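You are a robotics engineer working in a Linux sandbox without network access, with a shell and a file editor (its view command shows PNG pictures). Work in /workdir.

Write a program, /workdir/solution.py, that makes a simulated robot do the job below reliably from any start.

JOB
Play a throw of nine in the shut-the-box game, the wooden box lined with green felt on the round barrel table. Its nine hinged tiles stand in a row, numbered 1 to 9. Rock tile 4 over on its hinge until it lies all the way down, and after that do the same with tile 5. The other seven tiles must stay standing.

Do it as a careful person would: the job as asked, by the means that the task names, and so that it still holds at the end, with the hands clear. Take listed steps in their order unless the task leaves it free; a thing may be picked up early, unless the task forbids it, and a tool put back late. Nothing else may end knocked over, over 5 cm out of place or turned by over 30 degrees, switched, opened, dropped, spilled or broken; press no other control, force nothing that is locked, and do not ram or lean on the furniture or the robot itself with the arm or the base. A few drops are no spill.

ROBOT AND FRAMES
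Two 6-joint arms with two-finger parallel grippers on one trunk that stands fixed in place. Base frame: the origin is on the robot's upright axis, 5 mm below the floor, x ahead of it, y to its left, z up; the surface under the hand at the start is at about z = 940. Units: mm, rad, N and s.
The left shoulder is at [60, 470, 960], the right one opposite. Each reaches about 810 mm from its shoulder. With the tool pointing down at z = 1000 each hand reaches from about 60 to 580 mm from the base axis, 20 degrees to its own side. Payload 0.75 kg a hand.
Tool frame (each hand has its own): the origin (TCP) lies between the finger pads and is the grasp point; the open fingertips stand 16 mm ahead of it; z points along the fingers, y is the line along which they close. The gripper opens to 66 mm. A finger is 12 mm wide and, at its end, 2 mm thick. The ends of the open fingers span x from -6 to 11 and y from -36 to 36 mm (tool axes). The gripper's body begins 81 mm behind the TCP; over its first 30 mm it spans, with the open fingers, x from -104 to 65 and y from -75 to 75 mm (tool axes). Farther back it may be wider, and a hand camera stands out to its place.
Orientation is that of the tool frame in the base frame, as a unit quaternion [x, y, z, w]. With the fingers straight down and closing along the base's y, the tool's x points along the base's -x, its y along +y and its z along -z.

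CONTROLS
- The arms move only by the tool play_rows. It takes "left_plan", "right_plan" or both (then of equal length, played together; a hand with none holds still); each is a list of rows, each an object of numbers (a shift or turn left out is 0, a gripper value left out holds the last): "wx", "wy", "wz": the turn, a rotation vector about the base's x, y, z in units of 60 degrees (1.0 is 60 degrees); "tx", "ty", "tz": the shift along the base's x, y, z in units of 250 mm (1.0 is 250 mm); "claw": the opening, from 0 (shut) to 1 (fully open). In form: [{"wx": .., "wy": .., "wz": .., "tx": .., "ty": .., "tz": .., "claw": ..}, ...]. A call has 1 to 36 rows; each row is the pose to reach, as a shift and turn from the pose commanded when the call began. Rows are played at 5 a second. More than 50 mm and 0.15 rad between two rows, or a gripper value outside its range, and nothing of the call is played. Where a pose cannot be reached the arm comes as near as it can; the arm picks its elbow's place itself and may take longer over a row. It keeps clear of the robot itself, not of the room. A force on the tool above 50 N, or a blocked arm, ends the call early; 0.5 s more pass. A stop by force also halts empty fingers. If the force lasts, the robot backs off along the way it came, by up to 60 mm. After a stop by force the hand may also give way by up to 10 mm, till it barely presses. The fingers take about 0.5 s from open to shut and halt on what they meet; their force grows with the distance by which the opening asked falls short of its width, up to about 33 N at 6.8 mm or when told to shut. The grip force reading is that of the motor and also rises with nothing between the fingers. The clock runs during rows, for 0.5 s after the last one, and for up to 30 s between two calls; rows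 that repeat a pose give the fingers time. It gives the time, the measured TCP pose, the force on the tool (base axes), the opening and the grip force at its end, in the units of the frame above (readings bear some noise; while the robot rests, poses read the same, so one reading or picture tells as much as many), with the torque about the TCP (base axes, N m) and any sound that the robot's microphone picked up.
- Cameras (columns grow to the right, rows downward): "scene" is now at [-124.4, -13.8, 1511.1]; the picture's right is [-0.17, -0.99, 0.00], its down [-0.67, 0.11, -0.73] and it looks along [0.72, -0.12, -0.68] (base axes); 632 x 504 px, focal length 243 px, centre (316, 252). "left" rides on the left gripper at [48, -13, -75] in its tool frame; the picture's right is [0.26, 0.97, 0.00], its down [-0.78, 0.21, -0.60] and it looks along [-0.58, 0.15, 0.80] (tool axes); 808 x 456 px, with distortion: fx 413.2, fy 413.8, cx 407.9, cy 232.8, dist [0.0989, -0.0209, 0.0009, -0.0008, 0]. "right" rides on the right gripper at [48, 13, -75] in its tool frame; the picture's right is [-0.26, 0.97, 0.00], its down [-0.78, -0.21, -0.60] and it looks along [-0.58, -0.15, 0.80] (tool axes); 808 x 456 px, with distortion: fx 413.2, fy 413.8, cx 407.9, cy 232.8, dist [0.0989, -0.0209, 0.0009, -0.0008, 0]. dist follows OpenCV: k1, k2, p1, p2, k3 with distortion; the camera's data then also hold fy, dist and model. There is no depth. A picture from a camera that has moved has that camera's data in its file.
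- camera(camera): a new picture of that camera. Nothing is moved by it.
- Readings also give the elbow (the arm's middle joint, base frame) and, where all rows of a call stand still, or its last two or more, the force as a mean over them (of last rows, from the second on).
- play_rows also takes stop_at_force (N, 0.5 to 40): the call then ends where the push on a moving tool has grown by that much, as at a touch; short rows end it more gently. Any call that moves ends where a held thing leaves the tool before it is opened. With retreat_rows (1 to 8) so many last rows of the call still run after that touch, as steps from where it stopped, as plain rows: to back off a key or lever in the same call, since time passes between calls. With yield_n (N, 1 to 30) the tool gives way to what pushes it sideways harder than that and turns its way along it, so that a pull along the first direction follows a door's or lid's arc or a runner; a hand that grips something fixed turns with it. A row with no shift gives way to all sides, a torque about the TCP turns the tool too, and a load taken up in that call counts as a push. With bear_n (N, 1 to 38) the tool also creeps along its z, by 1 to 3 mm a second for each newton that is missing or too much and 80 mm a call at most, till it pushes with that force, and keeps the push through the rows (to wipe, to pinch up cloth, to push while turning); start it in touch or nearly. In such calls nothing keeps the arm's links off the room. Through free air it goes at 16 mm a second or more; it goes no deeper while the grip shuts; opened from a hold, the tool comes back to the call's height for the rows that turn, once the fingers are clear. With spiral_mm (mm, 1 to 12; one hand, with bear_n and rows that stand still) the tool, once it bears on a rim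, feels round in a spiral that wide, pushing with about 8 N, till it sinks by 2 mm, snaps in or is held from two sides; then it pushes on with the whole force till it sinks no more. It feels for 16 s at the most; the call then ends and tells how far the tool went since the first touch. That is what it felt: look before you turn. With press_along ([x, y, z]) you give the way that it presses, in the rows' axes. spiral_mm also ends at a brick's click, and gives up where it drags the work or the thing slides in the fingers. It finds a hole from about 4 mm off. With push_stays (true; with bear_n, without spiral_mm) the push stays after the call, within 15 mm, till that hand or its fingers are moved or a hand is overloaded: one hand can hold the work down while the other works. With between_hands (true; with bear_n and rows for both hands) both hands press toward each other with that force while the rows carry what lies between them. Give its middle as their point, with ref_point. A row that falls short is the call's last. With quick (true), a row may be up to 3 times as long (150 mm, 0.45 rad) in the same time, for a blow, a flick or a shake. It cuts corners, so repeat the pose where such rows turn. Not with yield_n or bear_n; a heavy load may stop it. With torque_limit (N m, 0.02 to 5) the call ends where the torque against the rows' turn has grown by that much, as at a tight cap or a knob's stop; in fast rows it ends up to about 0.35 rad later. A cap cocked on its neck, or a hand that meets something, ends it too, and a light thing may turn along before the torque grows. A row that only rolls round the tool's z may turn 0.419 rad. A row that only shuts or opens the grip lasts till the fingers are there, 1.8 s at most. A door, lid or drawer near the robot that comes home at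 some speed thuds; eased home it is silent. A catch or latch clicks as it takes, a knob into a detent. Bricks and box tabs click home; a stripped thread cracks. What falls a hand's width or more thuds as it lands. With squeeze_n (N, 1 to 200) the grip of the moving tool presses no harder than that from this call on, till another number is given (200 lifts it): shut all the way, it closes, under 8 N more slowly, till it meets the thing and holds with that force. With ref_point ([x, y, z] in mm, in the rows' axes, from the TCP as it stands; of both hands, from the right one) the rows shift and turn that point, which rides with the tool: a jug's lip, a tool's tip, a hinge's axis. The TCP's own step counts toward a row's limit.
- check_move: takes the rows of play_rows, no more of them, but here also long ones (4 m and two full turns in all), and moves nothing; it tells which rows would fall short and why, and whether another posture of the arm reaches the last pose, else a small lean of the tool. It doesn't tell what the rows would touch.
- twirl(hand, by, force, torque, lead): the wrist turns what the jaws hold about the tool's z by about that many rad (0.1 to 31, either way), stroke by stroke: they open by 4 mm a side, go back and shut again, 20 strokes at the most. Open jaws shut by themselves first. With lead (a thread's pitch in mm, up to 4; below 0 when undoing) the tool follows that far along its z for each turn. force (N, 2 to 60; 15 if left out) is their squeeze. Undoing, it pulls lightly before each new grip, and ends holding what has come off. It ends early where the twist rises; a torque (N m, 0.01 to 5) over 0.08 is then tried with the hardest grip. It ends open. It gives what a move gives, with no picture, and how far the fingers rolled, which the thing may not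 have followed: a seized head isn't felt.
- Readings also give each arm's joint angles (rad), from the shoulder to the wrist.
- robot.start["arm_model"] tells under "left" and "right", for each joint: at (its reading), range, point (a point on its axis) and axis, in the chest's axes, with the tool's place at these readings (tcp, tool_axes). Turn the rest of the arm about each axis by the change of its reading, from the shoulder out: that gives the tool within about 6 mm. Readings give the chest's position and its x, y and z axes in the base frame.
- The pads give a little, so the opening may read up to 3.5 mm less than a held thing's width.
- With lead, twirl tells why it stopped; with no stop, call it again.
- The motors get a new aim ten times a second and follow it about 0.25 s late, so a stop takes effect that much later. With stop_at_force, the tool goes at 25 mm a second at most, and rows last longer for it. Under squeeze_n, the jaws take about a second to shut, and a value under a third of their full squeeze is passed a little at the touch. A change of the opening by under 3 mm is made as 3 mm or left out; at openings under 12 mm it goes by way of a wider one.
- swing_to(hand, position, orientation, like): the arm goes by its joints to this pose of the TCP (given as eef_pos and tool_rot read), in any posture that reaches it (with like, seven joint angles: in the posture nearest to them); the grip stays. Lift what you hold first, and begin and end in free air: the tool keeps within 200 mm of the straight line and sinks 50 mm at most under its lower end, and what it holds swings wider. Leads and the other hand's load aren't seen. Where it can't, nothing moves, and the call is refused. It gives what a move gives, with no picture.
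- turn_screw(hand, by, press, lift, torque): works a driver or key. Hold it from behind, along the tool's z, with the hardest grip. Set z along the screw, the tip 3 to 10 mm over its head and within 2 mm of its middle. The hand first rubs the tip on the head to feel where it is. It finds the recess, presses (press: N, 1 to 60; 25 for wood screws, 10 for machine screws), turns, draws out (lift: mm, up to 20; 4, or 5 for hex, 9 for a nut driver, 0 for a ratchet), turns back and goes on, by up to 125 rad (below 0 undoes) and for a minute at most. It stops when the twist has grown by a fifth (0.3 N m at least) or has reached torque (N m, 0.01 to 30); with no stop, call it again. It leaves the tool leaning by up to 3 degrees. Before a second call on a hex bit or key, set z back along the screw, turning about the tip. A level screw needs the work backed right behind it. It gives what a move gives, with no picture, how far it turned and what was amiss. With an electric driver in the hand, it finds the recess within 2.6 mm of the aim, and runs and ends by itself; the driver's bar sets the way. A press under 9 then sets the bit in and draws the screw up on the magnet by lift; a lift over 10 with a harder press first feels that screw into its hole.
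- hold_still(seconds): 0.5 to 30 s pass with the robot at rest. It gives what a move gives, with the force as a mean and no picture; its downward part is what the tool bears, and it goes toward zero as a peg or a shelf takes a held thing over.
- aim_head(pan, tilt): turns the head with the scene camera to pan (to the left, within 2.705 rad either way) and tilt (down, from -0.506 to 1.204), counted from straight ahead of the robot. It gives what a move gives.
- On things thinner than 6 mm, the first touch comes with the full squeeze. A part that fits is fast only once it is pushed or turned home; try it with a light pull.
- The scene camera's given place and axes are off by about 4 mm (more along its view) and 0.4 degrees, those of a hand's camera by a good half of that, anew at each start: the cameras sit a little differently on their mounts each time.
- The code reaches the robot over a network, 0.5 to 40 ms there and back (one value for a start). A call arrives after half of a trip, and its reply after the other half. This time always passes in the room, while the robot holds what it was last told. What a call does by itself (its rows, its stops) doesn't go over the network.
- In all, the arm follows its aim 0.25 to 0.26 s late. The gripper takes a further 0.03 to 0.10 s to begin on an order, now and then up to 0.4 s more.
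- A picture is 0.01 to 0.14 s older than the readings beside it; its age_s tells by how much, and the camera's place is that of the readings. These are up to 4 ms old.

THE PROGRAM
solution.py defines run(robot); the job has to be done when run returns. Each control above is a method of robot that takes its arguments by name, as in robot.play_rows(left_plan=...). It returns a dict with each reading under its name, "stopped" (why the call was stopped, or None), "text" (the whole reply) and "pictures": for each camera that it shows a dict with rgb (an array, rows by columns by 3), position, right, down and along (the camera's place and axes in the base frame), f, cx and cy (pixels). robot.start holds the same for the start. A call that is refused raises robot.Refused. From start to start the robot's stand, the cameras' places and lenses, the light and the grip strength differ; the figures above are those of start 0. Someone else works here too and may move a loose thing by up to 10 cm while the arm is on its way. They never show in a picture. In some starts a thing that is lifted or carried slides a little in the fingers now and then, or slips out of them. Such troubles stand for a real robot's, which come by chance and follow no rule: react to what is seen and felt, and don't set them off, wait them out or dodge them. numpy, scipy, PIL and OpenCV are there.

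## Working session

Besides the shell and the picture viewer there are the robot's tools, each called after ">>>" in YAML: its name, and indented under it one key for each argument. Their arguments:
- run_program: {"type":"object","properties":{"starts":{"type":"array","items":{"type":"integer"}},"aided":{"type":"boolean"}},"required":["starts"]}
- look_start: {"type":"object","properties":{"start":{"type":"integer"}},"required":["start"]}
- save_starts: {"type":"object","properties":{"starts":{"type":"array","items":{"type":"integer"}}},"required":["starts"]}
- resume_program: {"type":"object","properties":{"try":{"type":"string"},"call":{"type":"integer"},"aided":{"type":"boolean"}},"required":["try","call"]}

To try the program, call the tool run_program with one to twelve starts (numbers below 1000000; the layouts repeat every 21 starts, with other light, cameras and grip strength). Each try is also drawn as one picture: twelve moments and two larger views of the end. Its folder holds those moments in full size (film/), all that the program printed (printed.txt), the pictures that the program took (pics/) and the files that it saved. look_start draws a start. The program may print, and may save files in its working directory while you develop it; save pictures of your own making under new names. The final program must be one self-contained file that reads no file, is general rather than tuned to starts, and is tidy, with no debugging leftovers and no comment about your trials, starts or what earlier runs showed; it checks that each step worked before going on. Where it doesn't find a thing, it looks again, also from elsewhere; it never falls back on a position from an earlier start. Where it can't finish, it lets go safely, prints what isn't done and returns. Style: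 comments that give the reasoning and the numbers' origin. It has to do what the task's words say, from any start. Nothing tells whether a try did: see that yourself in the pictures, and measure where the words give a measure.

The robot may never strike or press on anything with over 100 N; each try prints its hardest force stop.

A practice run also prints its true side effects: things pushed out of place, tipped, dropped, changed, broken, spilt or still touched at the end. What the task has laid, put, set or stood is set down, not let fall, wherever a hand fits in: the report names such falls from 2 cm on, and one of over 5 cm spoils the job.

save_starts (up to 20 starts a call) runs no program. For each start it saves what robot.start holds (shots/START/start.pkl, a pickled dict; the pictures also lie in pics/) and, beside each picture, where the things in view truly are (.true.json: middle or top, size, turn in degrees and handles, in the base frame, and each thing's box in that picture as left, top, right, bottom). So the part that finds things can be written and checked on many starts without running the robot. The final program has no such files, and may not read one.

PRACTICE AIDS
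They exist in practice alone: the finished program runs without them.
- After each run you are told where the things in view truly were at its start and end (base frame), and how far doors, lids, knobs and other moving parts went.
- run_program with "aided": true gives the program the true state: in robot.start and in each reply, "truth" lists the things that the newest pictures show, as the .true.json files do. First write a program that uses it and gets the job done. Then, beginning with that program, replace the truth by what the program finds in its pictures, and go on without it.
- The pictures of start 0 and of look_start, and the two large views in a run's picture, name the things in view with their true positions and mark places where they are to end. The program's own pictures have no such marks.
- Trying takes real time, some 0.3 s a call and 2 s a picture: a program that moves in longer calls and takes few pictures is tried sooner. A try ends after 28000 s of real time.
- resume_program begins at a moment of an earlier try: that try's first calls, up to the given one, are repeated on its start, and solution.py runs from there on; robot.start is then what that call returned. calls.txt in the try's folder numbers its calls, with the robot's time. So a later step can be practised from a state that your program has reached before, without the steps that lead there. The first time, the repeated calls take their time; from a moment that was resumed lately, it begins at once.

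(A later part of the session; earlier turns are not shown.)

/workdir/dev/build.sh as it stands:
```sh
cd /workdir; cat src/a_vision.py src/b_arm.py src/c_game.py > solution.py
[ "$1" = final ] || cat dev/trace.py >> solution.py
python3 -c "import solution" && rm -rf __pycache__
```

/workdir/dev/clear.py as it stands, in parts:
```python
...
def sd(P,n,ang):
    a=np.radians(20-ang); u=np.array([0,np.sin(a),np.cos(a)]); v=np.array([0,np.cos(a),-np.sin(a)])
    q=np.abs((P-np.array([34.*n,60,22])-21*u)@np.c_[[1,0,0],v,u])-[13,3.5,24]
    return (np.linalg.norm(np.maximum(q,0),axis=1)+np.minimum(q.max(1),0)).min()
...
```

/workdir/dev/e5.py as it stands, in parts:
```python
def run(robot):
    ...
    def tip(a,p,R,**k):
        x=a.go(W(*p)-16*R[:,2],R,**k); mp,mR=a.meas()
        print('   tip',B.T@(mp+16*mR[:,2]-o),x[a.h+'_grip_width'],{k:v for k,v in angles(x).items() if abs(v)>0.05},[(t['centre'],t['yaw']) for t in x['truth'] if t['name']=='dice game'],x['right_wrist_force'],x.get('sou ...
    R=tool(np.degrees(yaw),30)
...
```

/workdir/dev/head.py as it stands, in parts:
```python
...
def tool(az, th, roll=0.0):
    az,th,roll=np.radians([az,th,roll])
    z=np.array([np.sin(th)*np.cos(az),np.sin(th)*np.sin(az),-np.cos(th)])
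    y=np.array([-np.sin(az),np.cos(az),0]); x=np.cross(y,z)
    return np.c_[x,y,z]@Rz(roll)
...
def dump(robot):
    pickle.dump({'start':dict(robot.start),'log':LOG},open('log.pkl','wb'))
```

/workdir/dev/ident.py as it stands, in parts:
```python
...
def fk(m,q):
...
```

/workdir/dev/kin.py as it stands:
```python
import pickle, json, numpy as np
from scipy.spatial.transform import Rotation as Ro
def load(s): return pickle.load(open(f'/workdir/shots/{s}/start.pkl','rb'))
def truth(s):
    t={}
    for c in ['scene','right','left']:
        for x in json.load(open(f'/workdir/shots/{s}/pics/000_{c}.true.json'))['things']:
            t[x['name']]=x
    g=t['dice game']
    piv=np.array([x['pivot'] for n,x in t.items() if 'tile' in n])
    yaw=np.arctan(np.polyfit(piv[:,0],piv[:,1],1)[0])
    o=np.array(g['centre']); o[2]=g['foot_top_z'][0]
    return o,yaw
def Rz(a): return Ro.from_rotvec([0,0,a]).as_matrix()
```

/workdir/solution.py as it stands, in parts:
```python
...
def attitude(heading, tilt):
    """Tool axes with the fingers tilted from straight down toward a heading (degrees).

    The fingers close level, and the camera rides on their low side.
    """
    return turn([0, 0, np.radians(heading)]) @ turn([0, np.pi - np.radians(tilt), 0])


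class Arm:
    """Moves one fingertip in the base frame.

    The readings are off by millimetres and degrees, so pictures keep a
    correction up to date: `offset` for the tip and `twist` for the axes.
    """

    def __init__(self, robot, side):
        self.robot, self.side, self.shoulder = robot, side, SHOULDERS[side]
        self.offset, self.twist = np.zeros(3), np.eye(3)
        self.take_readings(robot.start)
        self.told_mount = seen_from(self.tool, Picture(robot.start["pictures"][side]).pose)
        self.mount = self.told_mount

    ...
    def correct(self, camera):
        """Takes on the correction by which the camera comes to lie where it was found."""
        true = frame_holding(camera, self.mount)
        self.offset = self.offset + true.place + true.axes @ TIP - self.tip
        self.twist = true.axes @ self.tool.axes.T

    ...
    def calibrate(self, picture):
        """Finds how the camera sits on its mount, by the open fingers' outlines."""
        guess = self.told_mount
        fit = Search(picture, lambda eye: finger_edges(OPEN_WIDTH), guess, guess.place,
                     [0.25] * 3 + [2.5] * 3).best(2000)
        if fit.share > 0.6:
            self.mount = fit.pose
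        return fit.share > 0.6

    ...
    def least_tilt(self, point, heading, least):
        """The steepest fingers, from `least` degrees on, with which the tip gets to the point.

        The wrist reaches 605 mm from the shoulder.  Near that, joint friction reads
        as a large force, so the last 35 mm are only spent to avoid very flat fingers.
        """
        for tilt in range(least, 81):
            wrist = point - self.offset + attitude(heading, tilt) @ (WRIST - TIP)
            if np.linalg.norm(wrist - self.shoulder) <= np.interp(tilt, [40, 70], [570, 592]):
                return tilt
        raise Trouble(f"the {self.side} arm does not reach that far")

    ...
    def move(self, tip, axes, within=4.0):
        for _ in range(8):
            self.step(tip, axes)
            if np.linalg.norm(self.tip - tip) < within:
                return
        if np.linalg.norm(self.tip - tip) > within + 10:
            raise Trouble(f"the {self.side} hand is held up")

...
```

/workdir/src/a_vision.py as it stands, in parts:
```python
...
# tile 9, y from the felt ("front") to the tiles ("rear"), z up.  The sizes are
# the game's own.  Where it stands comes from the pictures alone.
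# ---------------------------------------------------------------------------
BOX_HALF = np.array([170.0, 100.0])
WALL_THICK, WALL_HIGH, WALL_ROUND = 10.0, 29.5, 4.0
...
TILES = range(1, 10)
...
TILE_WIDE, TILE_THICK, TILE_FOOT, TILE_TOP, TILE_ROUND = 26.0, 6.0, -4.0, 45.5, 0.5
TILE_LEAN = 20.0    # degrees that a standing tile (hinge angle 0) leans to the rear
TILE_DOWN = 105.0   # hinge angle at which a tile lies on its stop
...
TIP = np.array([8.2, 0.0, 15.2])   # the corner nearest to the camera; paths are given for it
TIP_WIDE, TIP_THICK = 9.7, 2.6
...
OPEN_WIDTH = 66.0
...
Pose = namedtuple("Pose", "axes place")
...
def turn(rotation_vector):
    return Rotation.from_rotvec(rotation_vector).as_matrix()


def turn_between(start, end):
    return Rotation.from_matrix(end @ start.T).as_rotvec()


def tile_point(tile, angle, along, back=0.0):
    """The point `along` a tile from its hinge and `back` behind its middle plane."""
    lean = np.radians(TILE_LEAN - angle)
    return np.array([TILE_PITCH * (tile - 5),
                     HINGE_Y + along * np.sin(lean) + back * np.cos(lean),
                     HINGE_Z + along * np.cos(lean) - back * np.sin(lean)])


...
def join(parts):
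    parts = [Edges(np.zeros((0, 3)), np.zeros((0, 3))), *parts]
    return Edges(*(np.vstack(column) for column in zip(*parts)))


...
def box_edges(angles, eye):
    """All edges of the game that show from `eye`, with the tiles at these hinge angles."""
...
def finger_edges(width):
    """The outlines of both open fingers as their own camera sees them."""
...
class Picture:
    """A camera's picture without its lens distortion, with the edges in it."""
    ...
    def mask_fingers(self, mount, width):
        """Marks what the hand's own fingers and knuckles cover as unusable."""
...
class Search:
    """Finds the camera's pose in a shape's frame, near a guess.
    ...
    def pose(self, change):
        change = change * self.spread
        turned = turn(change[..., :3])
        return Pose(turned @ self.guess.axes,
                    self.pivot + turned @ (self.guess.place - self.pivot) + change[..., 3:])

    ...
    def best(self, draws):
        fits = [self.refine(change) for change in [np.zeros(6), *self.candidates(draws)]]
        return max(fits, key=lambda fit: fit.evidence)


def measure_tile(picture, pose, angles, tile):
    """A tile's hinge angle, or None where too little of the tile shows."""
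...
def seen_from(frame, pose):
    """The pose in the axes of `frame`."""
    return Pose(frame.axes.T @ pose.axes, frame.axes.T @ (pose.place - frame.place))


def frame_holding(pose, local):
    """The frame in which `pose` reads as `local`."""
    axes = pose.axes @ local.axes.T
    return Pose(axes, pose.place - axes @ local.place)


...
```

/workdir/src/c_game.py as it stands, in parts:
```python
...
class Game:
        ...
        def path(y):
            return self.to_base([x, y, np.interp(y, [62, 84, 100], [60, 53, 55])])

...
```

```bash
cd /workdir && python3 - <<'E'
import sys; sys.path.insert(0,'dev')
from ident import *
log,st=pickle.load(open('runs/010_start16/id.pkl','rb'))
m=st['arm_model']['left']
rad=np.array([.73,-.68,0]); lat=np.array([.68,.73,0]); B=np.array([rad,lat,[0,0,1]])
pp=None
np.set_printoptions(precision=1)
for side,row,r in log[3:]:
    q=np.array(r['left_joint angles']);p0,R0,J=fk(m,q)
    p=np.array(r['left_eef_pos']);R=Ro.from_quat(r['left_tool_rot'])
    if pp is not None:
        d=250*np.array([row.get(k,0) for k in('tx','ty','tz')]);w=60*np.array([row.get(k,0) for k in('wx','wy','wz')])
        dqc=np.linalg.solve(J,np.r_[d/1000,np.radians(w)])
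        print((B@d).round(),(B@w).round(),'moved',B@(p-pp),'dqc',np.degrees(dqc)[[0,1,2,4]],'dq',np.degrees(q-pq)[[0,1,3,5]],'F',(B@r['left_wrist_force']).round(),'tau',(-J.T@np.r_[r['left_wrist_force'],r['left_wrist_torque']])[[0,1,2,4]])
    pp,pR,pq=p,R,q
E
```

```text
[-0.  6.  0.] [0. 0. 0.] moved [0.2 2.6 0.1] dqc [-0.7  0.1 -0.2  0.3] dq [-0.3  0.  -0.1  0.3] F [-21.  -4.  -7.] tau [-2.2 -1.1 -4.7 -3.3]
[-0.  6.  0.] [0. 0. 0.] moved [-0.3  5.4 -0.5] dqc [-0.7  0.1 -0.2  0.3] dq [-0.7  0.2 -0.2  0.4] F [-24.  -4.  -9.] tau [-2.1 -2.2 -6.1 -4.1]
[-0.  6.  0.] [0. 0. 0.] moved [-0.3  6.8  0.6] dqc [-0.7  0.2 -0.3  0.3] dq [-0.7  0.1 -0.3  0.4] F [-26.  -5. -10.] tau [-2.4 -2.  -6.3 -4.4]
[ 0. -6.  0.] [0. 0. 0.] moved [ 0.1 -3.6 -0.1] dqc [ 0.7 -0.1  0.2 -0.3] dq [0.4 0.  0.  0. ] F [-6.  1.  2.] tau [ 0.4  1.7  0.  -0.7]
[ 0. -6.  0.] [0. 0. 0.] moved [ 1.1 -5.8  0.6] dqc [ 0.7 -0.1  0.2 -0.3] dq [ 0.6  0.   0.  -0.5] F [4. 1. 5.] tau [0.7 2.2 2.2 0.8]
[ 0. -6.  0.] [0. 0. 0.] moved [ 0.9 -4.8  0.1] dqc [ 0.7 -0.1  0.2 -0.3] dq [ 0.6  0.   0.1 -0.5] F [10.  3.  8.] tau [1.5 3.  3.9 1.9]
[ 0. -6.  0.] [0. 0. 0.] moved [ 0.4 -7.3 -0.4] dqc [ 0.7 -0.1  0.1 -0.3] dq [ 0.8  0.   0.1 -0.3] F [11.  3.  8.] tau [1.6 3.  4.1 2.1]
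[ 0. -6.  0.] [0. 0. 0.] moved [ 0.4 -5.4 -1.3] dqc [ 0.7 -0.1  0.1 -0.3] dq [ 0.7  0.   0.1 -0.3] F [9. 2. 6.] tau [1.2 2.5 3.4 1.7]
[ 0. -6.  0.] [0. 0. 0.] moved [-0.3 -6.  -1.3] dqc [ 0.7 -0.1  0.1 -0.2] dq [ 0.7  0.   0.2 -0.3] F [13.  2.  7.] tau [1.1 2.  3.7 2.1]
[-0.  6.  0.] [0. 0. 0.] moved [0.  2.5 0.2] dqc [-0.7  0.1 -0.1  0.3] dq [-0.3  0.   0.   0. ] F [ 0. -1.  0.] tau [-0.9  0.4  0.3  0.1]
[-0.  6.  0.] [0. 0. 0.] moved [0.2 6.3 0.8] dqc [-0.7  0.1 -0.1  0.3] dq [-0.8  0.   0.1  0.1] F [ 5. -1.  4.] tau [-0.5  2.   2.4  1.4]
[-0.  6.  0.] [0. 0. 0.] moved [-0.1  6.  -0.5] dqc [-0.7  0.1 -0.2  0.3] dq [-0.6  0.   0.   0.2] F [-0. -2. -0.] tau [-1.   0.1  0.2  0.2]
[ 0.  0. 10.] [0. 0. 0.] moved [-1.5 -0.9  7.3] dqc [ 0.   0.3 -2.4  2. ] dq [ 0.   0.  -1.6  1.9] F [-21.  -2. -10.] tau [-1.1 -2.9 -6.  -3.7]
[ 0.  0. 10.] [0. 0. 0.] moved [-0.6  0.2 14.8] dqc [ 0.   0.4 -2.6  2.1] dq [-0.1  0.1 -2.8  2.1] F [-27.  -3. -10.] tau [-1.8 -1.7 -6.  -4.4]
[ 0.  0. 10.] [0. 0. 0.] moved [ 0.3  0.6 10.6] dqc [ 0.   0.6 -2.9  2.2] dq [ 0.   0.6 -3.   2.3] F [-28.  -2. -13.] tau [-1.2 -2.9 -6.9 -4.9]
[  0.   0. -10.] [0. 0. 0.] moved [  1.4   0.5 -11.2] dqc [-0.  -0.4  2.7 -2.1] dq [ 0.   0.   2.  -1.7] F [12.  1. 10.] tau [0.5 3.7 4.7 2.4]
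[  0.   0. -10.] [0. 0. 0.] moved [  0.8  -0.2 -14.9] dqc [-0.  -0.3  2.4 -2. ] dq [ 0.   0.   2.7 -2.1] F [15.  0.  8.] tau [0.2 2.5 4.5 2.6]
[  0.   0. -10.] [0. 0. 0.] moved [  0.8   0.2 -13.3] dqc [-0.  -0.2  2.2 -1.9] dq [ 0.   0.   2.4 -2.1] F [17. -0.  8.] tau [-0.4  2.6  4.9  2.8]
[  0.   0. -10.] [0. 0. 0.] moved [ -0.2  -0.3 -12.3] dqc [-0.  -0.1  2.  -1.8] dq [ 0.  -0.1  2.3 -1.8] F [20.  1.  7.] tau [0.8 1.6 4.8 3. ]
[  0.   0. -10.] [0. 0. 0.] moved [ -0.2  -0.2 -11.5] dqc [-0.   0.   1.9 -1.8] dq [ 0.   0.   2.1 -1.9] F [21.  1.  6.] tau [0.4 1.2 4.9 3. ]
[  0.   0. -10.] [0. 0. 0.] moved [ 0.   0.  -8.5] dqc [-0.   0.1  1.7 -1.7] dq [ 0.   0.   1.8 -1.7] F [19.  1.  6.] tau [0.6 1.5 4.7 2.7]
[ 0.  0. 10.] [0. 0. 0.] moved [-0.5  0.5  3.5] dqc [ 0.  -0.1 -1.8  1.7] dq [ 0.   0.  -1.   1.1] F [-10.  -2.  -9.] tau [-1.  -4.5 -5.  -2.2]
[ 0.  0. 10.] [0. 0. 0.] moved [ 0.1 -0.4 11. ] dqc [ 0.   0.  -2.   1.8] dq [ 0.   0.  -2.   1.9] F [-11.  -1.  -9.] tau [-0.5 -4.3 -5.1 -2.4]
[ 0.  0. 10.] [0. 0. 0.] moved [-0.1 -0.1 11.2] dqc [ 0.   0.1 -2.1  1.9] dq [ 0.   0.1 -2.1  1.8] F [-14.  -3.  -9.] tau [-1.7 -3.4 -5.  -2.7]
[4. 0. 0.] [0. 0. 0.] moved [ 1.7  0.5 12.4] dqc [ 0.   1.  -1.7  0.6] dq [ 0.   0.  -1.9  0.6] F [-25.  -3. -11.] tau [-1.7 -3.  -6.7 -4.3]
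[4. 0. 0.] [0. 0. 0.] moved [4.3 0.6 1.6] dqc [ 0.   1.1 -1.8  0.7] dq [ 0.   1.  -1.9  0.8] F [-26.  -3. -10.] tau [-2.3 -2.4 -6.5 -4.4]
[4. 0. 0.] [0. 0. 0.] moved [3.  0.1 0.1] dqc [ 0.   1.1 -1.9  0.7] dq [ 0.   0.9 -1.6  0.6] F [-28.  -2. -10.] tau [-1.4 -2.5 -6.7 -4.6]
[-4. -0.  0.] [0. 0. 0.] moved [-0.4 -0.1 -3.9] dqc [-0.  -1.1  1.9 -0.7] dq [ 0.   0.   0.5 -0.1] F [15.  1.  9.] tau [0.5 3.1 4.7 2.6]
[-4. -0.  0.] [0. 0. 0.] moved [ -1.8  -0.2 -13.1] dqc [-0.  -1.1  1.8 -0.7] dq [ 0.   0.   2.  -0.7] F [27.  2.  8.] tau [1.4 1.2 5.7 4.1]
[-4. -0.  0.] [0. 0. 0.] moved [-3.  -0.1 -4.1] dqc [-0.  -1.   1.7 -0.6] dq [ 0.  -0.7  1.7 -0.7] F [30.  2.  7.] tau [1.5 0.6 6.  4.4]
[-4. -0.  0.] [0. 0. 0.] moved [-3.8 -0.6 -0.1] dqc [-0.  -1.   1.7 -0.6] dq [ 0.  -0.9  1.5 -0.4] F [29.  1.  7.] tau [0.9 0.5 5.8 4.2]
[-4. -0.  0.] [0. 0. 0.] moved [-4.5  0.2  1.1] dqc [-0.  -1.   1.6 -0.6] dq [-0.1 -1.1  1.7 -0.5] F [28.  2.  6.] tau [1.4 0.2 5.6 4.1]
[-4. -0.  0.] [0. 0. 0.] moved [-4.  -0.4 -0.2] dqc [-0.  -1.   1.6 -0.6] dq [ 0.  -1.1  1.8 -0.8] F [27.  1.  7.] tau [0.8 0.4 5.7 3.9]
[4. 0. 0.] [0. 0. 0.] moved [1.  0.1 3.7] dqc [ 0.   1.  -1.6  0.6] dq [ 0.   0.1 -0.5  0. ] F [ -8.  -1. -10.] tau [-0.8 -5.  -5.1 -2.2]
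[4. 0. 0.] [0. 0. 0.] moved [ 1.8  0.  12.8] dqc [ 0.   1.  -1.6  0.6] dq [ 0.   0.  -1.9  0.8] F [-21.  -2. -10.] tau [-1.4 -2.9 -6.1 -3.6]
[4. 0. 0.] [0. 0. 0.] moved [2.4 0.5 4.6] dqc [ 0.   1.  -1.7  0.6] dq [ 0.   0.4 -1.4  0.4] F [-25.  -2.  -9.] tau [-1.2 -1.8 -6.  -4. ]
[0. 0. 0.] [0. 2. 0.] moved [ 0.3 -0.2  0.8] dqc [ 0.   1.3 -3.1  3.7] dq [ 0.   1.2 -3.2  3.7] F [-26.  -2. -10.] tau [-1.2 -2.4 -6.5 -4.4]
[0. 0. 0.] [0. 2. 0.] moved [ 0.5  1.  -0.2] dqc [ 0.   1.5 -3.5  3.8] dq [ 0.   1.7 -3.8  4.1] F [-27.  -3. -12.] tau [-1.8 -3.4 -7.1 -4.9]
[0. 0. 0.] [-0. -2.  0.] moved [  3.9  -0.2 -12.3] dqc [-0.  -1.3  3.2 -3.7] dq [ 0.  -0.1  2.9 -3.6] F [21.  1.  9.] tau [0.5 2.4 5.4 3.5]
[0. 0. 0.] [-0. -2.  0.] moved [  2.    0.5 -10. ] dqc [-0.  -1.1  2.9 -3.6] dq [ 0.  -0.3  3.  -3.7] F [30.  2.  8.] tau [1.  0.8 6.2 4.5]
[0. 0. 0.] [-0. -2.  0.] moved [ 0.4 -0.9 -0.5] dqc [-0.  -1.   2.7 -3.5] dq [ 0.  -0.9  2.6 -3.2] F [29.  2.  6.] tau [ 1.4 -0.4  5.2  3.9]
[0. 0. 0.] [-0. -2.  0.] moved [-0.4 -0.9  0.9] dqc [-0.  -0.9  2.6 -3.3] dq [ 0.  -0.9  2.4 -3. ] F [28.  2.  6.] tau [ 1.5 -0.1  5.4  3.7]
[0. 0. 0.] [0. 2. 0.] moved [-2.1  1.8  3.1] dqc [ 0.   1.  -2.7  3.4] dq [ 0.   0.  -1.4  2.3] F [-9. -1. -9.] tau [-0.5 -4.5 -4.8 -2. ]
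[0. 0. 0.] [0. 2. 0.] moved [-2.3  0.  13. ] dqc [ 0.   1.1 -2.9  3.5] dq [ 0.   0.1 -3.   3.7] F [-20.  -1.  -9.] tau [-0.7 -2.8 -5.8 -3.5]
[0. 0. 0.] [0. 0. 2.] moved [ 1.   0.7 -0.1] dqc [ 0.6 -0.4  0.6 -1. ] dq [ 0.5  0.   0.  -0.6] F [9. 2. 4.] tau [1.3 1.1 2.5 1.4]
[0. 0. 0.] [0. 0. 2.] moved [ 1.1  0.6 -3. ] dqc [ 0.6 -0.3  0.5 -0.8] dq [ 0.6  0.   0.4 -1.1] F [18.  3.  7.] tau [1.9 1.8 4.7 2.9]
[0. 0. 0.] [ 0.  0. -2.] moved [-1.2 -3.3 -0.2] dqc [-0.6  0.3 -0.5  1. ] dq [-0.2  0.   0.   0.8] F [-10.  -2.  -6.] tau [-1.2 -2.1 -3.4 -1.8]
[0. 0. 0.] [ 0.  0. -2.] moved [-1.1  0.3  6. ] dqc [-0.6  0.4 -0.7  1.1] dq [-0.7  0.  -0.9  1.4] F [-22.  -3. -10.] tau [-2.  -2.8 -6.2 -3.9]
[0. 0. 0.] [ 0.  0. -2.] moved [-0.8  0.2  2.7] dqc [-0.6  0.5 -0.8  1.3] dq [-0.7  0.  -0.6  1. ] F [-26.  -5. -10.] tau [-3.  -2.1 -6.4 -4.4]
[0. 0. 0.] [ 0.  0. -2.] moved [-0.3  0.3 -0.4] dqc [-0.6  0.6 -0.9  1.5] dq [-0.8  0.4 -0.4  1.1] F [-25.  -4.  -9.] tau [-2.2 -1.8 -6.  -4.2]
[0. 0. 0.] [0. 0. 2.] moved [ 0.9  2.6 -1. ] dqc [ 0.6 -0.5  0.8 -1.3] dq [ 0.4  0.   0.  -0.7] F [2. 2. 3.] tau [0.9 1.  0.9 0.2]
[0. 0. 0.] [0. 0. 2.] moved [ 1.7  0.4 -3.3] dqc [ 0.6 -0.4  0.7 -1.2] dq [ 0.6  0.   0.6 -1.3] F [15.  2.  8.] tau [1.2 3.  4.8 2.6]
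[0. 0. 0.] [2. 0. 0.] moved [ 0.3 -0.4 -1. ] dqc [ 0.5 -0.  -0.1 -0. ] dq [ 0.5  0.   0.  -0.1] F [14.  3.  6.] tau [1.5 1.6 3.8 2.3]
[0. 0. 0.] [2. 0. 0.] moved [-0.1  0.1 -1.6] dqc [ 0.5 -0.  -0.1 -0. ] dq [0.4 0.  0.  0. ] F [6. 1. 2.] tau [0.6 0.  1.1 0.7]
[0. 0. 0.] [-2. -0.  0.] moved [ 0.  -3.1  1.1] dqc [-0.5  0.   0.1  0. ] dq [-0.1  0.   0.   0. ] F [10. -1.  5.] tau [-0.7  1.3  2.8  1.6]
[0. 0. 0.] [-2. -0.  0.] moved [-0.  -0.4 -0.3] dqc [-0.5  0.   0.2  0. ] dq [-0.2  0.   0.2 -0.1] F [-4. -2. -2.] tau [-0.9 -0.5 -0.9 -0.4]
[0. 0. 0.] [-2. -0.  0.] moved [-0.1  0.7  1. ] dqc [-0.5  0.   0.2  0. ] dq [-0.6  0.   0.1  0.2] F [ 4. -0. -0.] tau [ 0.1 -0.2  0.7  0.9]
[0. 0. 0.] [-2. -0.  0.] moved [ 0.   0.  -1.2] dqc [-0.4  0.1  0.2  0.1] dq [-0.5  0.   0.5 -0.4] F [17.  1.  8.] tau [0.6 2.2 4.6 2.7]
[0. 0. 0.] [2. 0. 0.] moved [-0.4  3.3 -1.5] dqc [ 0.5 -0.1 -0.2 -0.1] dq [0.1 0.  0.  0. ] F [-7.  1. -4.] tau [ 0.8 -1.4 -2.2 -1.1]
[0. 0. 0.] [2. 0. 0.] moved [ 0.1 -0.6 -1.1] dqc [ 0.5 -0.1 -0.1 -0.1] dq [ 0.5  0.  -0.2  0.1] F [-17.   0. -10.] tau [ 0.2 -3.8 -5.8 -3.1]
```

```bash
cd /workdir && cat dev/clear.py | head -40; cat > dev/clear3.py <<'E'
import sys; sys.path.insert(0,'/workdir/dev')
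from clear import *
F2=np.vstack([F,[(25,y,-s) for y in np.linspace(-26,26,14) for s in (63,70,80)]])
def ypos(Q,x,z,ang):
    y=100
    while sd(Q+[x,y,z],0,ang)>0 and y>0: y-=.5
    return y
for x0,n in ((5,4),(0,5)):
  for az in(-55,-65,-75):
    for th in(42,50,58,66):
        Q=F2@tool(az,th).T; out=[];ys=[]
        for ang,z in((0,51),(20,53.5),(40,52.5),(50,50),(60,47)):
            y=ypos(Q,x0,z,ang); ys.append(y)
            out.append(round(min(sd(Q+[x0,y,z],k,0) for k in((-1,-2,1) if n==4 else (-2,-3,1)))))
        print(n,az,th,out,ys)
E
python3 dev/clear3.py
```

```text
import sys; sys.path.insert(0,'/workdir/dev')
from kin import *
from head import tool
# finger surface points, tool frame, origin at the near(+x) corner of the tip
def finger(hull=True):
    P=[]
    for s in np.arange(0,60,1.5):
        xl=0.2*s; xu=-9.7-0.36*s; y=1.2+.44*s
        for a in np.linspace(0,1,9):
            P+=[(xl,-y+2*y*a,-s),(xu,-y+2*y*a,-s),(xu+(xl-xu)*a,y,-s),(xu+(xl-xu)*a,-y,-s)]
    return np.array(P)
F=finger()
def sd(P,n,ang):
    a=np.radians(20-ang); u=np.array([0,np.sin(a),np.cos(a)]); v=np.array([0,np.cos(a),-np.sin(a)])
    q=np.abs((P-np.array([34.*n,60,22])-21*u)@np.c_[[1,0,0],v,u])-[13,3.5,24]
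    return (np.linalg.norm(np.maximum(q,0),axis=1)+np.minimum(q.max(1),0)).min()
def contact(R,ang,x,r):
    a=np.radians(20-ang); u=np.array([0,np.sin(a),np.cos(a)]); v=np.array([0,np.cos(a),-np.sin(a)])
    Q=F@R.T; p=np.array([x,60,22])+r*u+3.5*v
    while sd(Q+p,0,ang)<-0.1: p=p+0.25*v
    return Q+p
if __name__=='__main__':
  for az,th in [(-41,66),(-45,55),(-45,45),(-45,32),(-55,70),(-55,60),(-55,50),(-65,65),(-65,55),(-75,65),(-90,65)]:
    for roll in (-30,0,30):
        R=tool(az,th,roll)
        print(az,th,roll,' '.join('r%d:'%r+str([round(float(min(sd(contact(R,a,x,r),-1,0),sd(contact(R,a,x,r),1,0)))) for a in(0,20,30,40,50,60)]) for x,r in((6,37),(6,41))))
4 -55 42 [11, 7, 6, 7, 8] [84.5, 70.0, 56.5, 50.5, 44.5]
4 -55 50 [12, 4, 3, 3, 2] [83.0, 69.0, 55.5, 49.0, 44.0]
4 -55 58 [12, 3, -1, -1, -2] [82.0, 68.0, 54.5, 48.5, 44.0]
4 -55 66 [13, 2, -3, -3, -3] [81.0, 67.0, 53.0, 48.5, 44.0]
4 -65 42 [11, 10, 6, 6, 7] [84.0, 70.5, 57.0, 51.0, 45.0]
4 -65 50 [12, 8, 3, 2, 2] [83.0, 69.5, 56.0, 49.5, 44.0]
4 -65 58 [12, 8, 0, -1, -2] [82.0, 68.5, 54.5, 48.0, 44.0]
4 -65 66 [13, 7, -1, -3, -3] [81.5, 67.5, 53.0, 48.0, 44.0]
4 -75 42 [11, 11, 9, 6, 5] [84.0, 70.5, 57.5, 51.0, 45.0]
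4 -75 50 [12, 11, 6, 3, 1] [83.0, 69.5, 56.0, 49.5, 43.5]
4 -75 58 [13, 11, 4, 0, -2] [82.5, 68.5, 54.5, 48.0, 43.5]
4 -75 66 [13, 11, 3, 0, -1] [81.5, 67.5, 53.5, 48.0, 43.5]
5 -55 42 [16, 15, 19, 18, 13] [84.5, 70.0, 56.5, 50.5, 44.5]
5 -55 50 [16, 16, 17, 12, 6] [83.0, 69.0, 55.5, 49.0, 44.0]
5 -55 58 [17, 17, 11, 7, 3] [82.0, 68.0, 54.5, 48.5, 44.0]
5 -55 66 [18, 17, 6, 2, 0] [81.0, 67.0, 53.0, 48.5, 44.0]
5 -65 42 [16, 15, 17, 17, 17] [84.0, 70.5, 57.0, 51.0, 45.0]
5 -65 50 [17, 16, 17, 17, 14] [83.0, 69.5, 56.0, 49.5, 44.0]
5 -65 58 [17, 17, 18, 13, 10] [82.0, 68.5, 54.5, 48.0, 44.0]
5 -65 66 [18, 18, 16, 12, 9] [81.5, 67.5, 53.0, 48.0, 44.0]
5 -75 42 [16, 15, 15, 14, 13] [84.0, 70.5, 57.5, 51.0, 45.0]
5 -75 50 [17, 16, 15, 14, 13] [83.0, 69.5, 56.0, 49.5, 43.5]
5 -75 58 [17, 16, 15, 14, 13] [82.5, 68.5, 54.5, 48.0, 43.5]
5 -75 66 [18, 17, 15, 14, 13] [81.5, 67.5, 53.5, 48.0, 43.5]
```

```bash
cd /workdir && cp -r src src_v1 && cat > src/b_arm.py <<'E'


# ---------------------------------------------------------------------------
# An arm
# ---------------------------------------------------------------------------
SHOULDERS = {"left": np.array([60.0, 470.0, 960.0]), "right": np.array([60.0, -470.0, 960.0])}
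WRIST = np.array([0.0, 0.0, -200.0])   # the wrist's centre in the tool frame, from the arm model
SHOULDER_STIFFNESS = 150e3   # N mm/rad: at 770 mm a blocked tip gains 1 N per 4 mm of command
UP = np.array([0.0, 0.0, 1.0])


class Trouble(Exception):
    """A step did not work out."""


def attitude(heading, tilt):
    """Tool axes with the fingers tilted from straight down toward a heading (degrees).

    The fingers close level, and the camera rides on their low side.
    """
    return turn([0, 0, np.radians(heading)]) @ turn([0, np.pi - np.radians(tilt), 0])


def change_between(start, end):
    """The shift and turn from one pose to another, as six numbers."""
    return np.r_[end.place - start.place, turn_between(start.axes, end.axes)]


def play(robot, plans):
    """Plays the rows given for each arm together."""
    reply = robot.play_rows(**{arm.side + "_plan": rows for arm, rows in plans.items()})
    for arm in plans:
        arm.take_readings(reply)
    if reply["stopped"]:
        raise Trouble(reply["stopped"])


def drive(robot, changes):
    """Changes each arm's commanded pose by its six numbers."""
    shift, rotation = np.linalg.norm(np.reshape([*changes.values()], (-1, 2, 3)), axis=2).max(0)
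    # Rows may be 50 mm and 0.15 rad apart; small moves are near things and go slower.
    count = int(1 + max(shift / 35, rotation / 0.11, min(shift / 8, 4)))
    shares = [*np.arange(1, count + 1) / count, 1.0]
    units = np.repeat([250, np.radians(60)], 3)
    plans = {}
    for arm, change in changes.items():
        arm.ordered = arm.ordered + change
        plans[arm] = [dict(zip(("tx", "ty", "tz", "wx", "wy", "wz"), (share * change / units).tolist()))
                      for share in shares]
    play(robot, plans)


def relax(robot, arms):
    """Takes the load off before the tips come free; else they would spring by centimetres."""
    drive(robot, {arm: -arm.strain for arm in arms})


class Arm:
    """Moves one fingertip in the base frame.

    The readings are off by millimetres and degrees, so pictures keep a
    correction up to date: `offset` for the tip and `twist` for the axes.
    """

    def __init__(self, robot, side):
        self.robot, self.side, self.shoulder = robot, side, SHOULDERS[side]
        self.take_readings(robot.start)
        self.forget_correction()
        self.mark_unloaded()
        picture = Picture(robot.start["pictures"][side])
        self.told_mount, self.mount = seen_from(self.tool, picture.pose), None
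        self.calibrate(picture)

    def take_readings(self, reply):
        self.tool = Pose(Rotation.from_quat(reply[self.side + "_tool_rot"]).as_matrix(),
                         np.array(reply[self.side + "_eef_pos"]))
        self.width = reply[self.side + "_grip_width"]

    @property
    def tip(self):
        return self.tool.place + self.tool.axes @ TIP + self.offset

    # ----- the hand's camera -----

    def picture(self):
        picture = Picture(self.robot.camera(camera=self.side)["pictures"][self.side])
        self.tool = frame_holding(picture.pose, self.told_mount)   # it may have crept on since
        return picture

    def calibrate(self, picture):
        """Finds how the camera sits on its mount, by the open fingers' outlines."""
        guess = self.told_mount
        fit = Search(picture, lambda eye: finger_edges(OPEN_WIDTH), guess, guess.place,
                     [0.25] * 3 + [2.5] * 3).best(2000)
        if fit.share > 0.6:
            self.mount = fit.pose

    def camera_pose(self):
        axes = self.twist @ self.tool.axes
        return Pose(axes @ self.mount.axes, self.tip + axes @ (self.mount.place - TIP))

    def correct(self, camera):
        """Takes on the correction by which the camera comes to lie where it was found."""
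        true = frame_holding(camera, self.mount)
        self.offset = self.offset + true.place + true.axes @ TIP - self.tip
        self.twist = true.axes @ self.tool.axes.T

    def forget_correction(self):
        self.offset, self.twist = np.zeros(3), np.eye(3)

    # ----- reach -----

    def bearing(self, point):
        return np.degrees(np.arctan2(*(point - self.shoulder)[1::-1]))

    def reaching(self, point, heading, least):
        """The steepest attitude, from `least` degrees on, with which the tip gets to the point.

        The wrist reaches 605 mm from the shoulder.  Near that, joint friction reads
        as a large force, so the last 35 mm are only spent to avoid very flat fingers.
        """
        for tilt in range(least, 71):
            wrist = point - self.offset + attitude(heading, tilt) @ (WRIST - TIP)
            if np.linalg.norm(wrist - self.shoulder) <= np.interp(tilt, [40, 70], [570, 592]):
                return attitude(heading, tilt)
        raise Trouble(f"the {self.side} arm does not reach that far")

    # ----- changes of the command -----

    def lack(self, tip, axes):
        """What the tool still lacks of this pose."""
        return change_between(self.tool, Pose(axes, tip - self.offset - axes @ TIP))

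    def swing(self, shift):
        """A turn about the shoulder alone that moves the tip by `shift`, across the arm."""
        out = self.tip - self.shoulder
        rotation = np.cross(out, shift) / (out @ out)
        return np.r_[np.cross(rotation, self.tool.place - self.shoulder), rotation]

    def lean(self, force):
        """What makes a blocked tip push harder by `force`.

        The nearly straight arm is stiff along its length and soft across it.  Without
        this, a push would act along the arm and the tip would skid.
        """
        return self.swing(force * ((self.tip - self.shoulder) ** 2).sum() / SHOULDER_STIFFNESS)

    def mark_unloaded(self):
        self.unloaded, self.ordered = self.tool, np.zeros(6)

    @property
    def strain(self):
        """How far the command has run ahead of the tool since it was last unloaded."""
        return self.ordered - change_between(self.unloaded, self.tool)

    # ----- moves -----

    def move(self, tip, axes, within=4.0):
        """Brings the tip to its place.

        Joint friction holds the tool up to 30 mm off its command.  Adding each
        remaining error to the command winds that up and never overshoots.
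        """
        for _ in range(8):
            drive(self.robot, {self: self.lack(tip, axes)})
            if np.linalg.norm(self.tip - tip) < within:
                return
        if np.linalg.norm(self.tip - tip) > within + 4:
            raise Trouble(f"the {self.side} hand is held up")

    def lift(self, height):
        """Raises the tip to that height by turning the shoulder alone.

        The shoulder has the most friction.  Unless it is already on its way up,
        it lags when the arm draws back, and the tip dips by some 25 mm.
        """
        for _ in range(6):
            if self.tip[2] < height:
                drive(self.robot, {self: self.swing((height + 10 - self.tip[2]) * UP)})
        if self.tip[2] < height:
            raise Trouble(f"the {self.side} hand is caught")

    def grip(self, width):
        if abs(self.width - width) > 3:
            play(self.robot, {self: [{"claw": width / OPEN_WIDTH}] * 4})
E
cat > src/c_game.py <<'E'


# ---------------------------------------------------------------------------
# The job
# ---------------------------------------------------------------------------
THROW = (4, 5)
PARKED = {"left": np.array([270.0, 400.0, 1140.0]), "right": np.array([270.0, -400.0, 1140.0])}
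HEAD_VIEWS = [(-0.1, 0.68), (0.3, 0.8), (-0.5, 0.8)]
# Tip (box frame), heading and tilt from which a hand's camera sees the whole row.
VIEWS = {"right": [([-145, -15, 115], 36, 30), ([-120, -55, 135], 45, 32)],
         "left": [([-135, 140, 105], -42, 33), ([-110, 175, 115], -50, 36)]}
WIDE, NARROW = [3] * 3 + [12] * 3, [1.2] * 3 + [4] * 3
EASY_REACH = {"left": (4, 700.0), "right": (5, 715.0)}
CLEAR_HEIGHT = 90.0
PINCH_OPENING = 36.0


class Game:
    def __init__(self, robot):
        self.robot = robot
        self.left, self.right = Arm(robot, "left"), Arm(robot, "right")
        self.angles = dict.fromkeys(TILES, 0.0)
        self.ready = dict.fromkeys(THROW, 40.0)
        self.box = self.home = None
        self.holding = False

    def to_base(self, point):
        return self.box.place + self.box.axes @ np.asarray(point, float)

    def tip_of(self, arm):
        return self.box.axes.T @ (arm.tip - self.box.place)

    @property
    def yaw(self):
        return np.degrees(np.arctan2(self.box.axes[1, 0], self.box.axes[0, 0]))

    # ----- seeing -----

    def locate(self):
        for pan, tilt in HEAD_VIEWS:
            self.robot.aim_head(pan=pan, tilt=tilt)
            picture = Picture(self.robot.camera(camera="scene")["pictures"]["scene"])
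            box, fit = find_box(picture, self.angles)
            if fit.share > 0.35:
                break
        else:
            raise Trouble("the game is not in view")
        if self.box is None:
            self.home = box.place
        elif np.linalg.norm(box.place - self.box.place) > 40:
            self.home = self.home + box.place - self.box.place
        self.box = box

    def look(self, arm, spread, measure=()):
        picture = arm.picture()
        picture.mask_fingers(arm.mount, arm.width)
        search = Search(picture, lambda eye: box_edges(self.angles, eye),
                        seen_from(self.box, arm.camera_pose()), self.tip_of(arm), spread)
        fit = search.best(20000 if spread is WIDE else 4000)
        if fit.share < 0.45 or fit.evidence < 30:
            return False
        arm.correct(Pose(self.box.axes @ fit.pose.axes, self.to_base(fit.pose.place)))
        found = {tile: measure_tile(picture, fit.pose, self.angles, tile) for tile in measure}
        self.angles.update({tile: angle for tile, angle in found.items() if angle is not None})
        return None not in found.values()

    def survey(self, arm, measure=()):
        for tip, heading, tilt in VIEWS[arm.side]:
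            tip = self.to_base(tip)
            arm.move(tip, arm.reaching(tip, self.yaw + heading, tilt), within=12)
            arm.grip(OPEN_WIDTH)
            if arm.mount is None:
                arm.calibrate(arm.picture())
            if arm.mount is not None and self.look(arm, WIDE, measure):
                return
        raise Trouble(f"the {arm.side} hand's camera does not make out the game")

    def approach(self, arm, point, axes, within, measure=()):
        arm.move(self.to_base(point), axes, within)
        if not (self.look(arm, NARROW, measure) or self.look(arm, WIDE, measure)):
            raise Trouble(f"the {arm.side} hand has lost sight of the game")

    # ----- the box -----

    def hold(self):
        arm, x, y = self.right, 0.0, WALL_THICK / 2 - BOX_HALF[1]
        axes = arm.reaching(self.to_base([x, y, 40]), self.yaw, 30)
        self.approach(arm, [x - 40, y, 85], axes, 8)
        self.approach(arm, [x - 15, y, 50], axes, 4)
        arm.grip(PINCH_OPENING)
        arm.move(self.to_base([x, y, 16]), axes, within=2.5)
        self.holding = True
        arm.grip(0)
        if abs(arm.width - WALL_THICK) > 4:
            raise Trouble("the fingers missed the front wall")

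    def working_place(self):
        place = self.home
        for arm in (self.left, self.right) * 3:
            tile, reach = EASY_REACH[arm.side]
            out = (place + self.box.axes @ tile_point(tile, 50, TILE_TOP) - arm.shoulder) * [1, 1, 0]
            place = place - out * max(0, 1 - reach / np.linalg.norm(out))
        return place

    def slide(self, place):
        arm, start = self.right, self.right.tip
        shift = (place - self.box.place) * [1, 1, 0]
        if np.linalg.norm(shift) < 8:
            return
        axes = arm.tool.axes
        arm.mark_unloaded()
        try:
            for share in np.linspace(0, 1, 2 + int(np.linalg.norm(shift) / 15))[1:]:
                drive(self.robot, {arm: arm.swing(-3 * UP) + arm.lack(start + share * shift, axes)})
            arm.move(start + shift, axes, within=5)
            relax(self.robot, [arm])
        finally:
            self.box = Pose(self.box.axes, self.box.place + arm.tip - start)

    # ----- the tiles -----

    def rock(self, arm, tile, path, way_at, gain, holder=None):
        """Leads the tip along `path`, a list of (hinge angle, point), against the hinge."""
        angles, points = (np.array(column) for column in zip(*path))
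        arms = [arm, holder] if holder else [arm]
        for each in arms:
            each.mark_unloaded()
        axes, offset, start = arm.tool.axes, arm.offset, self.angles[tile]
        held = holder and holder.tip
        force, push, stalls = 0.0, np.zeros(3), 0
        for count in range(50):
            tip = self.tip_of(arm)
            index = np.linalg.norm(points - tip, axis=1)[:-1].argmin()
            angle = angles[index]
            if holder and index == len(points) - 2:
                break
            ahead = points[index + 1] - points[index]
            ahead /= np.linalg.norm(ahead)
            aside = points[index] - tip - ahead * ((points[index] - tip) @ ahead)
            aside *= 1 - 2 / max(np.linalg.norm(aside), 2)
            changes = {arm: arm.lack(self.to_base(tip + aside + ahead * (2 if stalls else 5)), axes)}
            force += gain if stalls else 0
            more = self.box.axes @ way_at(angle) * force - push
            push += more
            changes[arm] += arm.lean(more)
            if holder:
                changes[holder] = holder.lack(held, holder.unloaded.axes) - holder.lean(more * [1, 1, 0])
                place = self.box.place - holder.tip
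            drive(self.robot, changes)
            if holder:
                self.box = Pose(self.box.axes, place + holder.tip)
            stalls = 0 if (self.tip_of(arm) - tip) @ way_at(angle) > 1.2 else stalls + 1
            if force >= 28 or stalls > 2 and angle > max(92, start + 5):
                break
            if count % 2:
                self.look(arm, NARROW, [tile])
                if np.linalg.norm(arm.offset - offset) > 15:
                    break
        relax(self.robot, arms)

    def tip_over(self, tile, goal):
        arm = self.left
        shift = np.array([3.0 if self.angles[tile - 1] < 60 else 0.0, 0, 0])
        end = self.to_base(tile_point(tile, goal, 40, 8))
        axes = arm.reaching(end, arm.bearing(end) - 15, 42)
        shift += self.box.axes.T @ axes @ [TIP_WIDE, 0, 0] * [0, 1, 1]
        arc = [(angle, tile_point(tile, angle, 40, 4) + shift) for angle in range(0, int(goal), 2)]
        first = arc[0][1]
        self.approach(arm, first + [-45, 75, 32], axes, 10)
        arm.grip(0)
        self.approach(arm, first + [-15, 38, 10], axes, 5)
        self.approach(arm, first + [0, 16, -1], axes, 3, [tile])
        lead_in = [(0, first + [0, gap, -1]) for gap in range(16, 0, -2)]

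        def normal(angle):
            return turn([np.radians(angle - TILE_LEAN), 0, 0]) @ [0, -1, 0]

        self.rock(arm, tile, lead_in + arc, normal, 2.0, holder=self.right)

    def press(self, tile):
        arm = self.right

        def hook(angle):
            return tile_point(tile, angle, TILE_TOP, TILE_THICK / 2) + [1.5, 9, -3]

        first = hook(self.angles[tile])
        axes = arm.reaching(self.to_base(first), arm.bearing(self.to_base(first)), 40)
        self.approach(arm, first + [-28, -25, 35], axes, 8, [tile])
        arm.grip(0)
        self.approach(arm, hook(self.angles[tile]) + [0, 0, 16], axes, 3, [tile])
        arm.move(self.to_base(hook(self.angles[tile]) + [0, 0, 4]), axes, within=3)
        arc = [(angle, hook(angle)) for angle in np.arange(self.angles[tile], TILE_DOWN + 8, 2)]
        self.rock(arm, tile, arc, lambda angle: np.array([0, -0.2, -1]), 3.5)

    # ----- the whole -----

    def park(self):
        for arm in (self.left, self.right):
            if arm is self.right and self.holding:
                arm.grip(PINCH_OPENING)
                self.holding = False
            if self.box is not None:
                arm.lift(self.box.place[2] + CLEAR_HEIGHT)
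            if np.linalg.norm(arm.tip - PARKED[arm.side]) > 50:
                arm.move(PARKED[arm.side], attitude(0, 0), within=40)
            arm.forget_correction()

    def undone(self):
        return [tile for tile in THROW if self.angles[tile] < TILE_DOWN - 4]

    def advance(self):
        self.park()
        self.locate()
        self.survey(self.right, TILES)
        if self.undone():
            tile = self.undone()[0]
            if self.angles[tile] < self.ready[tile]:
                self.hold()
                self.slide(self.working_place())
                self.locate()
                self.survey(self.left)
                self.tip_over(tile, self.ready[tile] + 12)
            else:
                self.ready[tile] = min(self.angles[tile] + 8, 55)
                self.press(tile)
        elif np.linalg.norm(self.box.place - self.home) > 15:
            self.hold()
            self.slide(self.home)
        else:
            return True
        return False


def run(robot):
    game = Game(robot)
    for _ in range(10):
        try:
            if game.advance():
                break
        except (Trouble, robot.Refused) as trouble:
            print(f"Trying again: {trouble}")
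    game.park()
E
cat > dev/trace.py <<'E'


# ======== development tracing ========
import pickle, time
np.set_printoptions(precision=1, suppress=True, linewidth=200)
_N={'one':1,'two':2,'three':3,'four':4,'five':5,'six':6,'seven':7,'eight':8,'nine':9}
_S={'truth':{},'log':[],'game':None,'box':None,'calls':0}
_F=open('trace.txt','w')
def _pr(*a): print(*a,file=_F,flush=True)
def _truth(r):
    for x in r.get('truth') or []:
        if 'tile' in x['name']: _S['truth'][_N[x['name'].split()[1]]]=x['now']
        if x['name']=='dice game': _S['box']='(%.0f %.0f %.0f y%.0f)'%(*x['centre'],x['yaw'])
def _t(): return str({k:v for k,v in sorted(_S['truth'].items()) if abs(v)>.15})+_S['box'] if _S['box'] else ''
def _v(a,p=1): return '['+' '.join('%.*f'%(p,x) for x in a)+']'
_play=play
def play(robot,plans):
    try: _play(robot,plans)
    finally:
        r=_S['reply']; g=_S['game']; out=[]
        for a,rows in plans.items():
            d=np.array([rows[-1].get(k,0) for k in('tx','ty','tz')])*250
            if out: out.append('| r d'+_v(d,0)+' F'+_v(r['right_wrist_force'],0))
            else: out.append(a.side[0]+' d'+_v(d,0)+' tip'+_v(g.tip_of(a) if g.box else a.tip)+(' w%.0f'%a.width if 'claw' in rows[0] else '')+' F'+_v(r[a.side+'_wrist_force'],0))
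        _pr('  ',_S['calls'],*out,r['stopped'] or '',_t())
_best=Search.best
def _b(self,n):
    f=_best(self,n); _S['fit']=f; return f
Search.best=_b
_look=Game.look
def _l(self,arm,spread,measure=(),*a,**k):
    o,A=arm.offset.copy(),dict(self.angles); g=seen_from(self.box,arm.camera_pose()); tip=self.tip_of(arm)
    out=_look(self,arm,spread,measure,*a,**k); f=_S['fit']; i=len(_S['log'])
    _pr('LOOK',i,arm.side[0],'OK' if out else 'FAIL','ev%.0f sh%.2f'%(f.evidence,f.share),'doff'+_v(self.box.axes.T@(arm.offset-o)),'tw'+_v(np.degrees(turn_between(np.eye(3),arm.twist)),0),'tip'+_v(self.tip_of(arm)),{n:self.angles[n] for n in measure if abs(self.angles[n])>2},_t())
    _S['log'].append(dict(side=arm.side,shot=_S['shot'],mount=tuple(arm.mount),width=arm.width,guess=tuple(g),tip=tip,spread=list(spread),angles=A,after=dict(self.angles),truth=dict(_S['truth']),fit=tuple(f.pose),ev=f.evidence,share=f.share,measure=list(measure),ok=out,doff=arm.offset-o))
    return out
Game.look=_l
def _wrap(name):
    f=getattr(Game,name)
    def w(self,*a,**k):
        _pr('==',name,*[getattr(x,'side',x) for x in a[:2]])
        try: return f(self,*a,**k)
        except Trouble as e: _pr('!! TROUBLE',name,e); raise
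    setattr(Game,name,w)
for _n in('survey','hold','slide','tip_over','press','park','rock','stand_up'):
    if hasattr(Game,_n): _wrap(_n)
_init=Game.__init__
def _i(self,robot): _S['game']=self; _init(self,robot)
Game.__init__=_i
_cal=Arm.calibrate
def _c(self,p):
    _cal(self,p); _pr('CAL',self.side,'sh%.2f'%_S['fit'].share,_S['fit'].pose.place-self.told_mount.place)
Arm.calibrate=_c
_fb=find_box
def find_box(p,a):
    b,f=_fb(p,a); _pr('FIND',b.place,np.degrees(np.arctan2(b.axes[1,0],b.axes[0,0])).round(1),'ev%.0f sh%.2f'%(f.evidence,f.share),_t()); return b,f
class _Proxy:
    def __init__(s,r): s._r=r
    def __getattr__(s,k): return getattr(s._r,k)
    def aim_head(s,**k): _S['calls']+=1; return s._r.aim_head(**k)
    def play_rows(s,**k):
        r=s._r.play_rows(**k); _S['calls']+=1; _truth(r); _S['reply']=r; return r
    def camera(s,camera):
        r=s._r.camera(camera=camera); _truth(r); _S['calls']+=1; _S['shot']=dict({k:v for k,v in r['pictures'][camera].items() if k!='rgb'},n=_S['calls']); return r
_run=run
def run(robot):
    _truth(robot.start)
    try: _run(_Proxy(robot))
    finally: pickle.dump(_S['log'],open('log.pkl','wb'))
E
sh dev/build.sh; rm -f trace.txt
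```

```text
(no output)
```

>>> run_program:
  starts: [16]
  aided: true

```text
start 16: the program ran to its end; ended at 479 s after 324 calls; force stops 0; side effects: die on the floor; die on the floor; die was pushed out of place; dice box was pushed out of place; die was pushed out of place; dice box four was not taken as far as it goes; picture: runs/011_start16/film.png
truly, at the start (base frame, mm): number four tile middle [586.0, -42.0, 982.0], turned to -0.0 degrees (shut 0.0, open 105.0); number five tile middle [620.0, -43.0, 982.0], turned to -0.0 degrees (shut 0.0, open 105.0); number one tile middle [484.0, -40.0, 982.0], turned to -0.0 degrees (shut 0.0, open 105.0); cork coaster middle [436.0, 214.0, 941.0], turned 179.0 degrees; number two tile middle [518.0, -41.0, 982.0], turned to -0.0 degrees (shut 0.0, open 105.0); number three tile middle [552.0, -42.0, 982.0], turned to -0.0 degrees (shut 0.0, open 105.0); die middle [577.0, -159.0, 956.0], turned -156.0 degrees; dice game middle [619.0, -110.0, 955.0], turned -1.0 degrees; number six tile middle [654.0, -44.0, 982.0], turned to -0.0 degrees (shut 0.0, open 105.0); die middle [668.0, -142.0, 956.0], turned -116.0 degrees; number seven tile middle [688.0, -45.0, 982.0], turned to -0.0 degrees (shut 0.0, open 105.0)
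truly, at the end (base frame, mm): number four tile middle [747.0, -1201.0, 39.0], turned to 75.0 degrees (shut 0.0, open 105.0); number five tile middle [789.0, -1207.0, 47.0], turned to -0.0 degrees (shut 0.0, open 105.0); cork coaster middle [436.0, 214.0, 941.0], turned 179.0 degrees
truly, parts that move: number four tile turns from 0 (shut) to 105 (open) degrees: -0 at the start, -0 to 75 on the way, 75 at the end; number five tile turns from 0 (shut) to 105 (open) degrees: -0 at the start, -0 to -0 on the way, -0 at the end; number one tile turns from 0 (shut) to 105 (open) degrees: -0 at the start, -0 to -0 on the way, -0 at the end; number two tile turns from 0 (shut) to 105 (open) degrees: -0 at the start, -0 to -0 on the way, -0 at the end; number three tile turns from 0 (shut) to 105 (open) degrees: -0 at the start, -0 to -0 on the way, -0 at the end; number six tile turns from 0 (shut) to 105 (open) degrees: -0 at the start, -0 to -0 on the way, -0 at the end; number seven tile turns from 0 (shut) to 105 (open) degrees: -0 at the start, -0 to -0 on the way, -0 at the end; number eight tile turns from 0 (shut) to 105 (open) degrees: -0 at the start, -0 to -0 on the way, -0 at the end
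```

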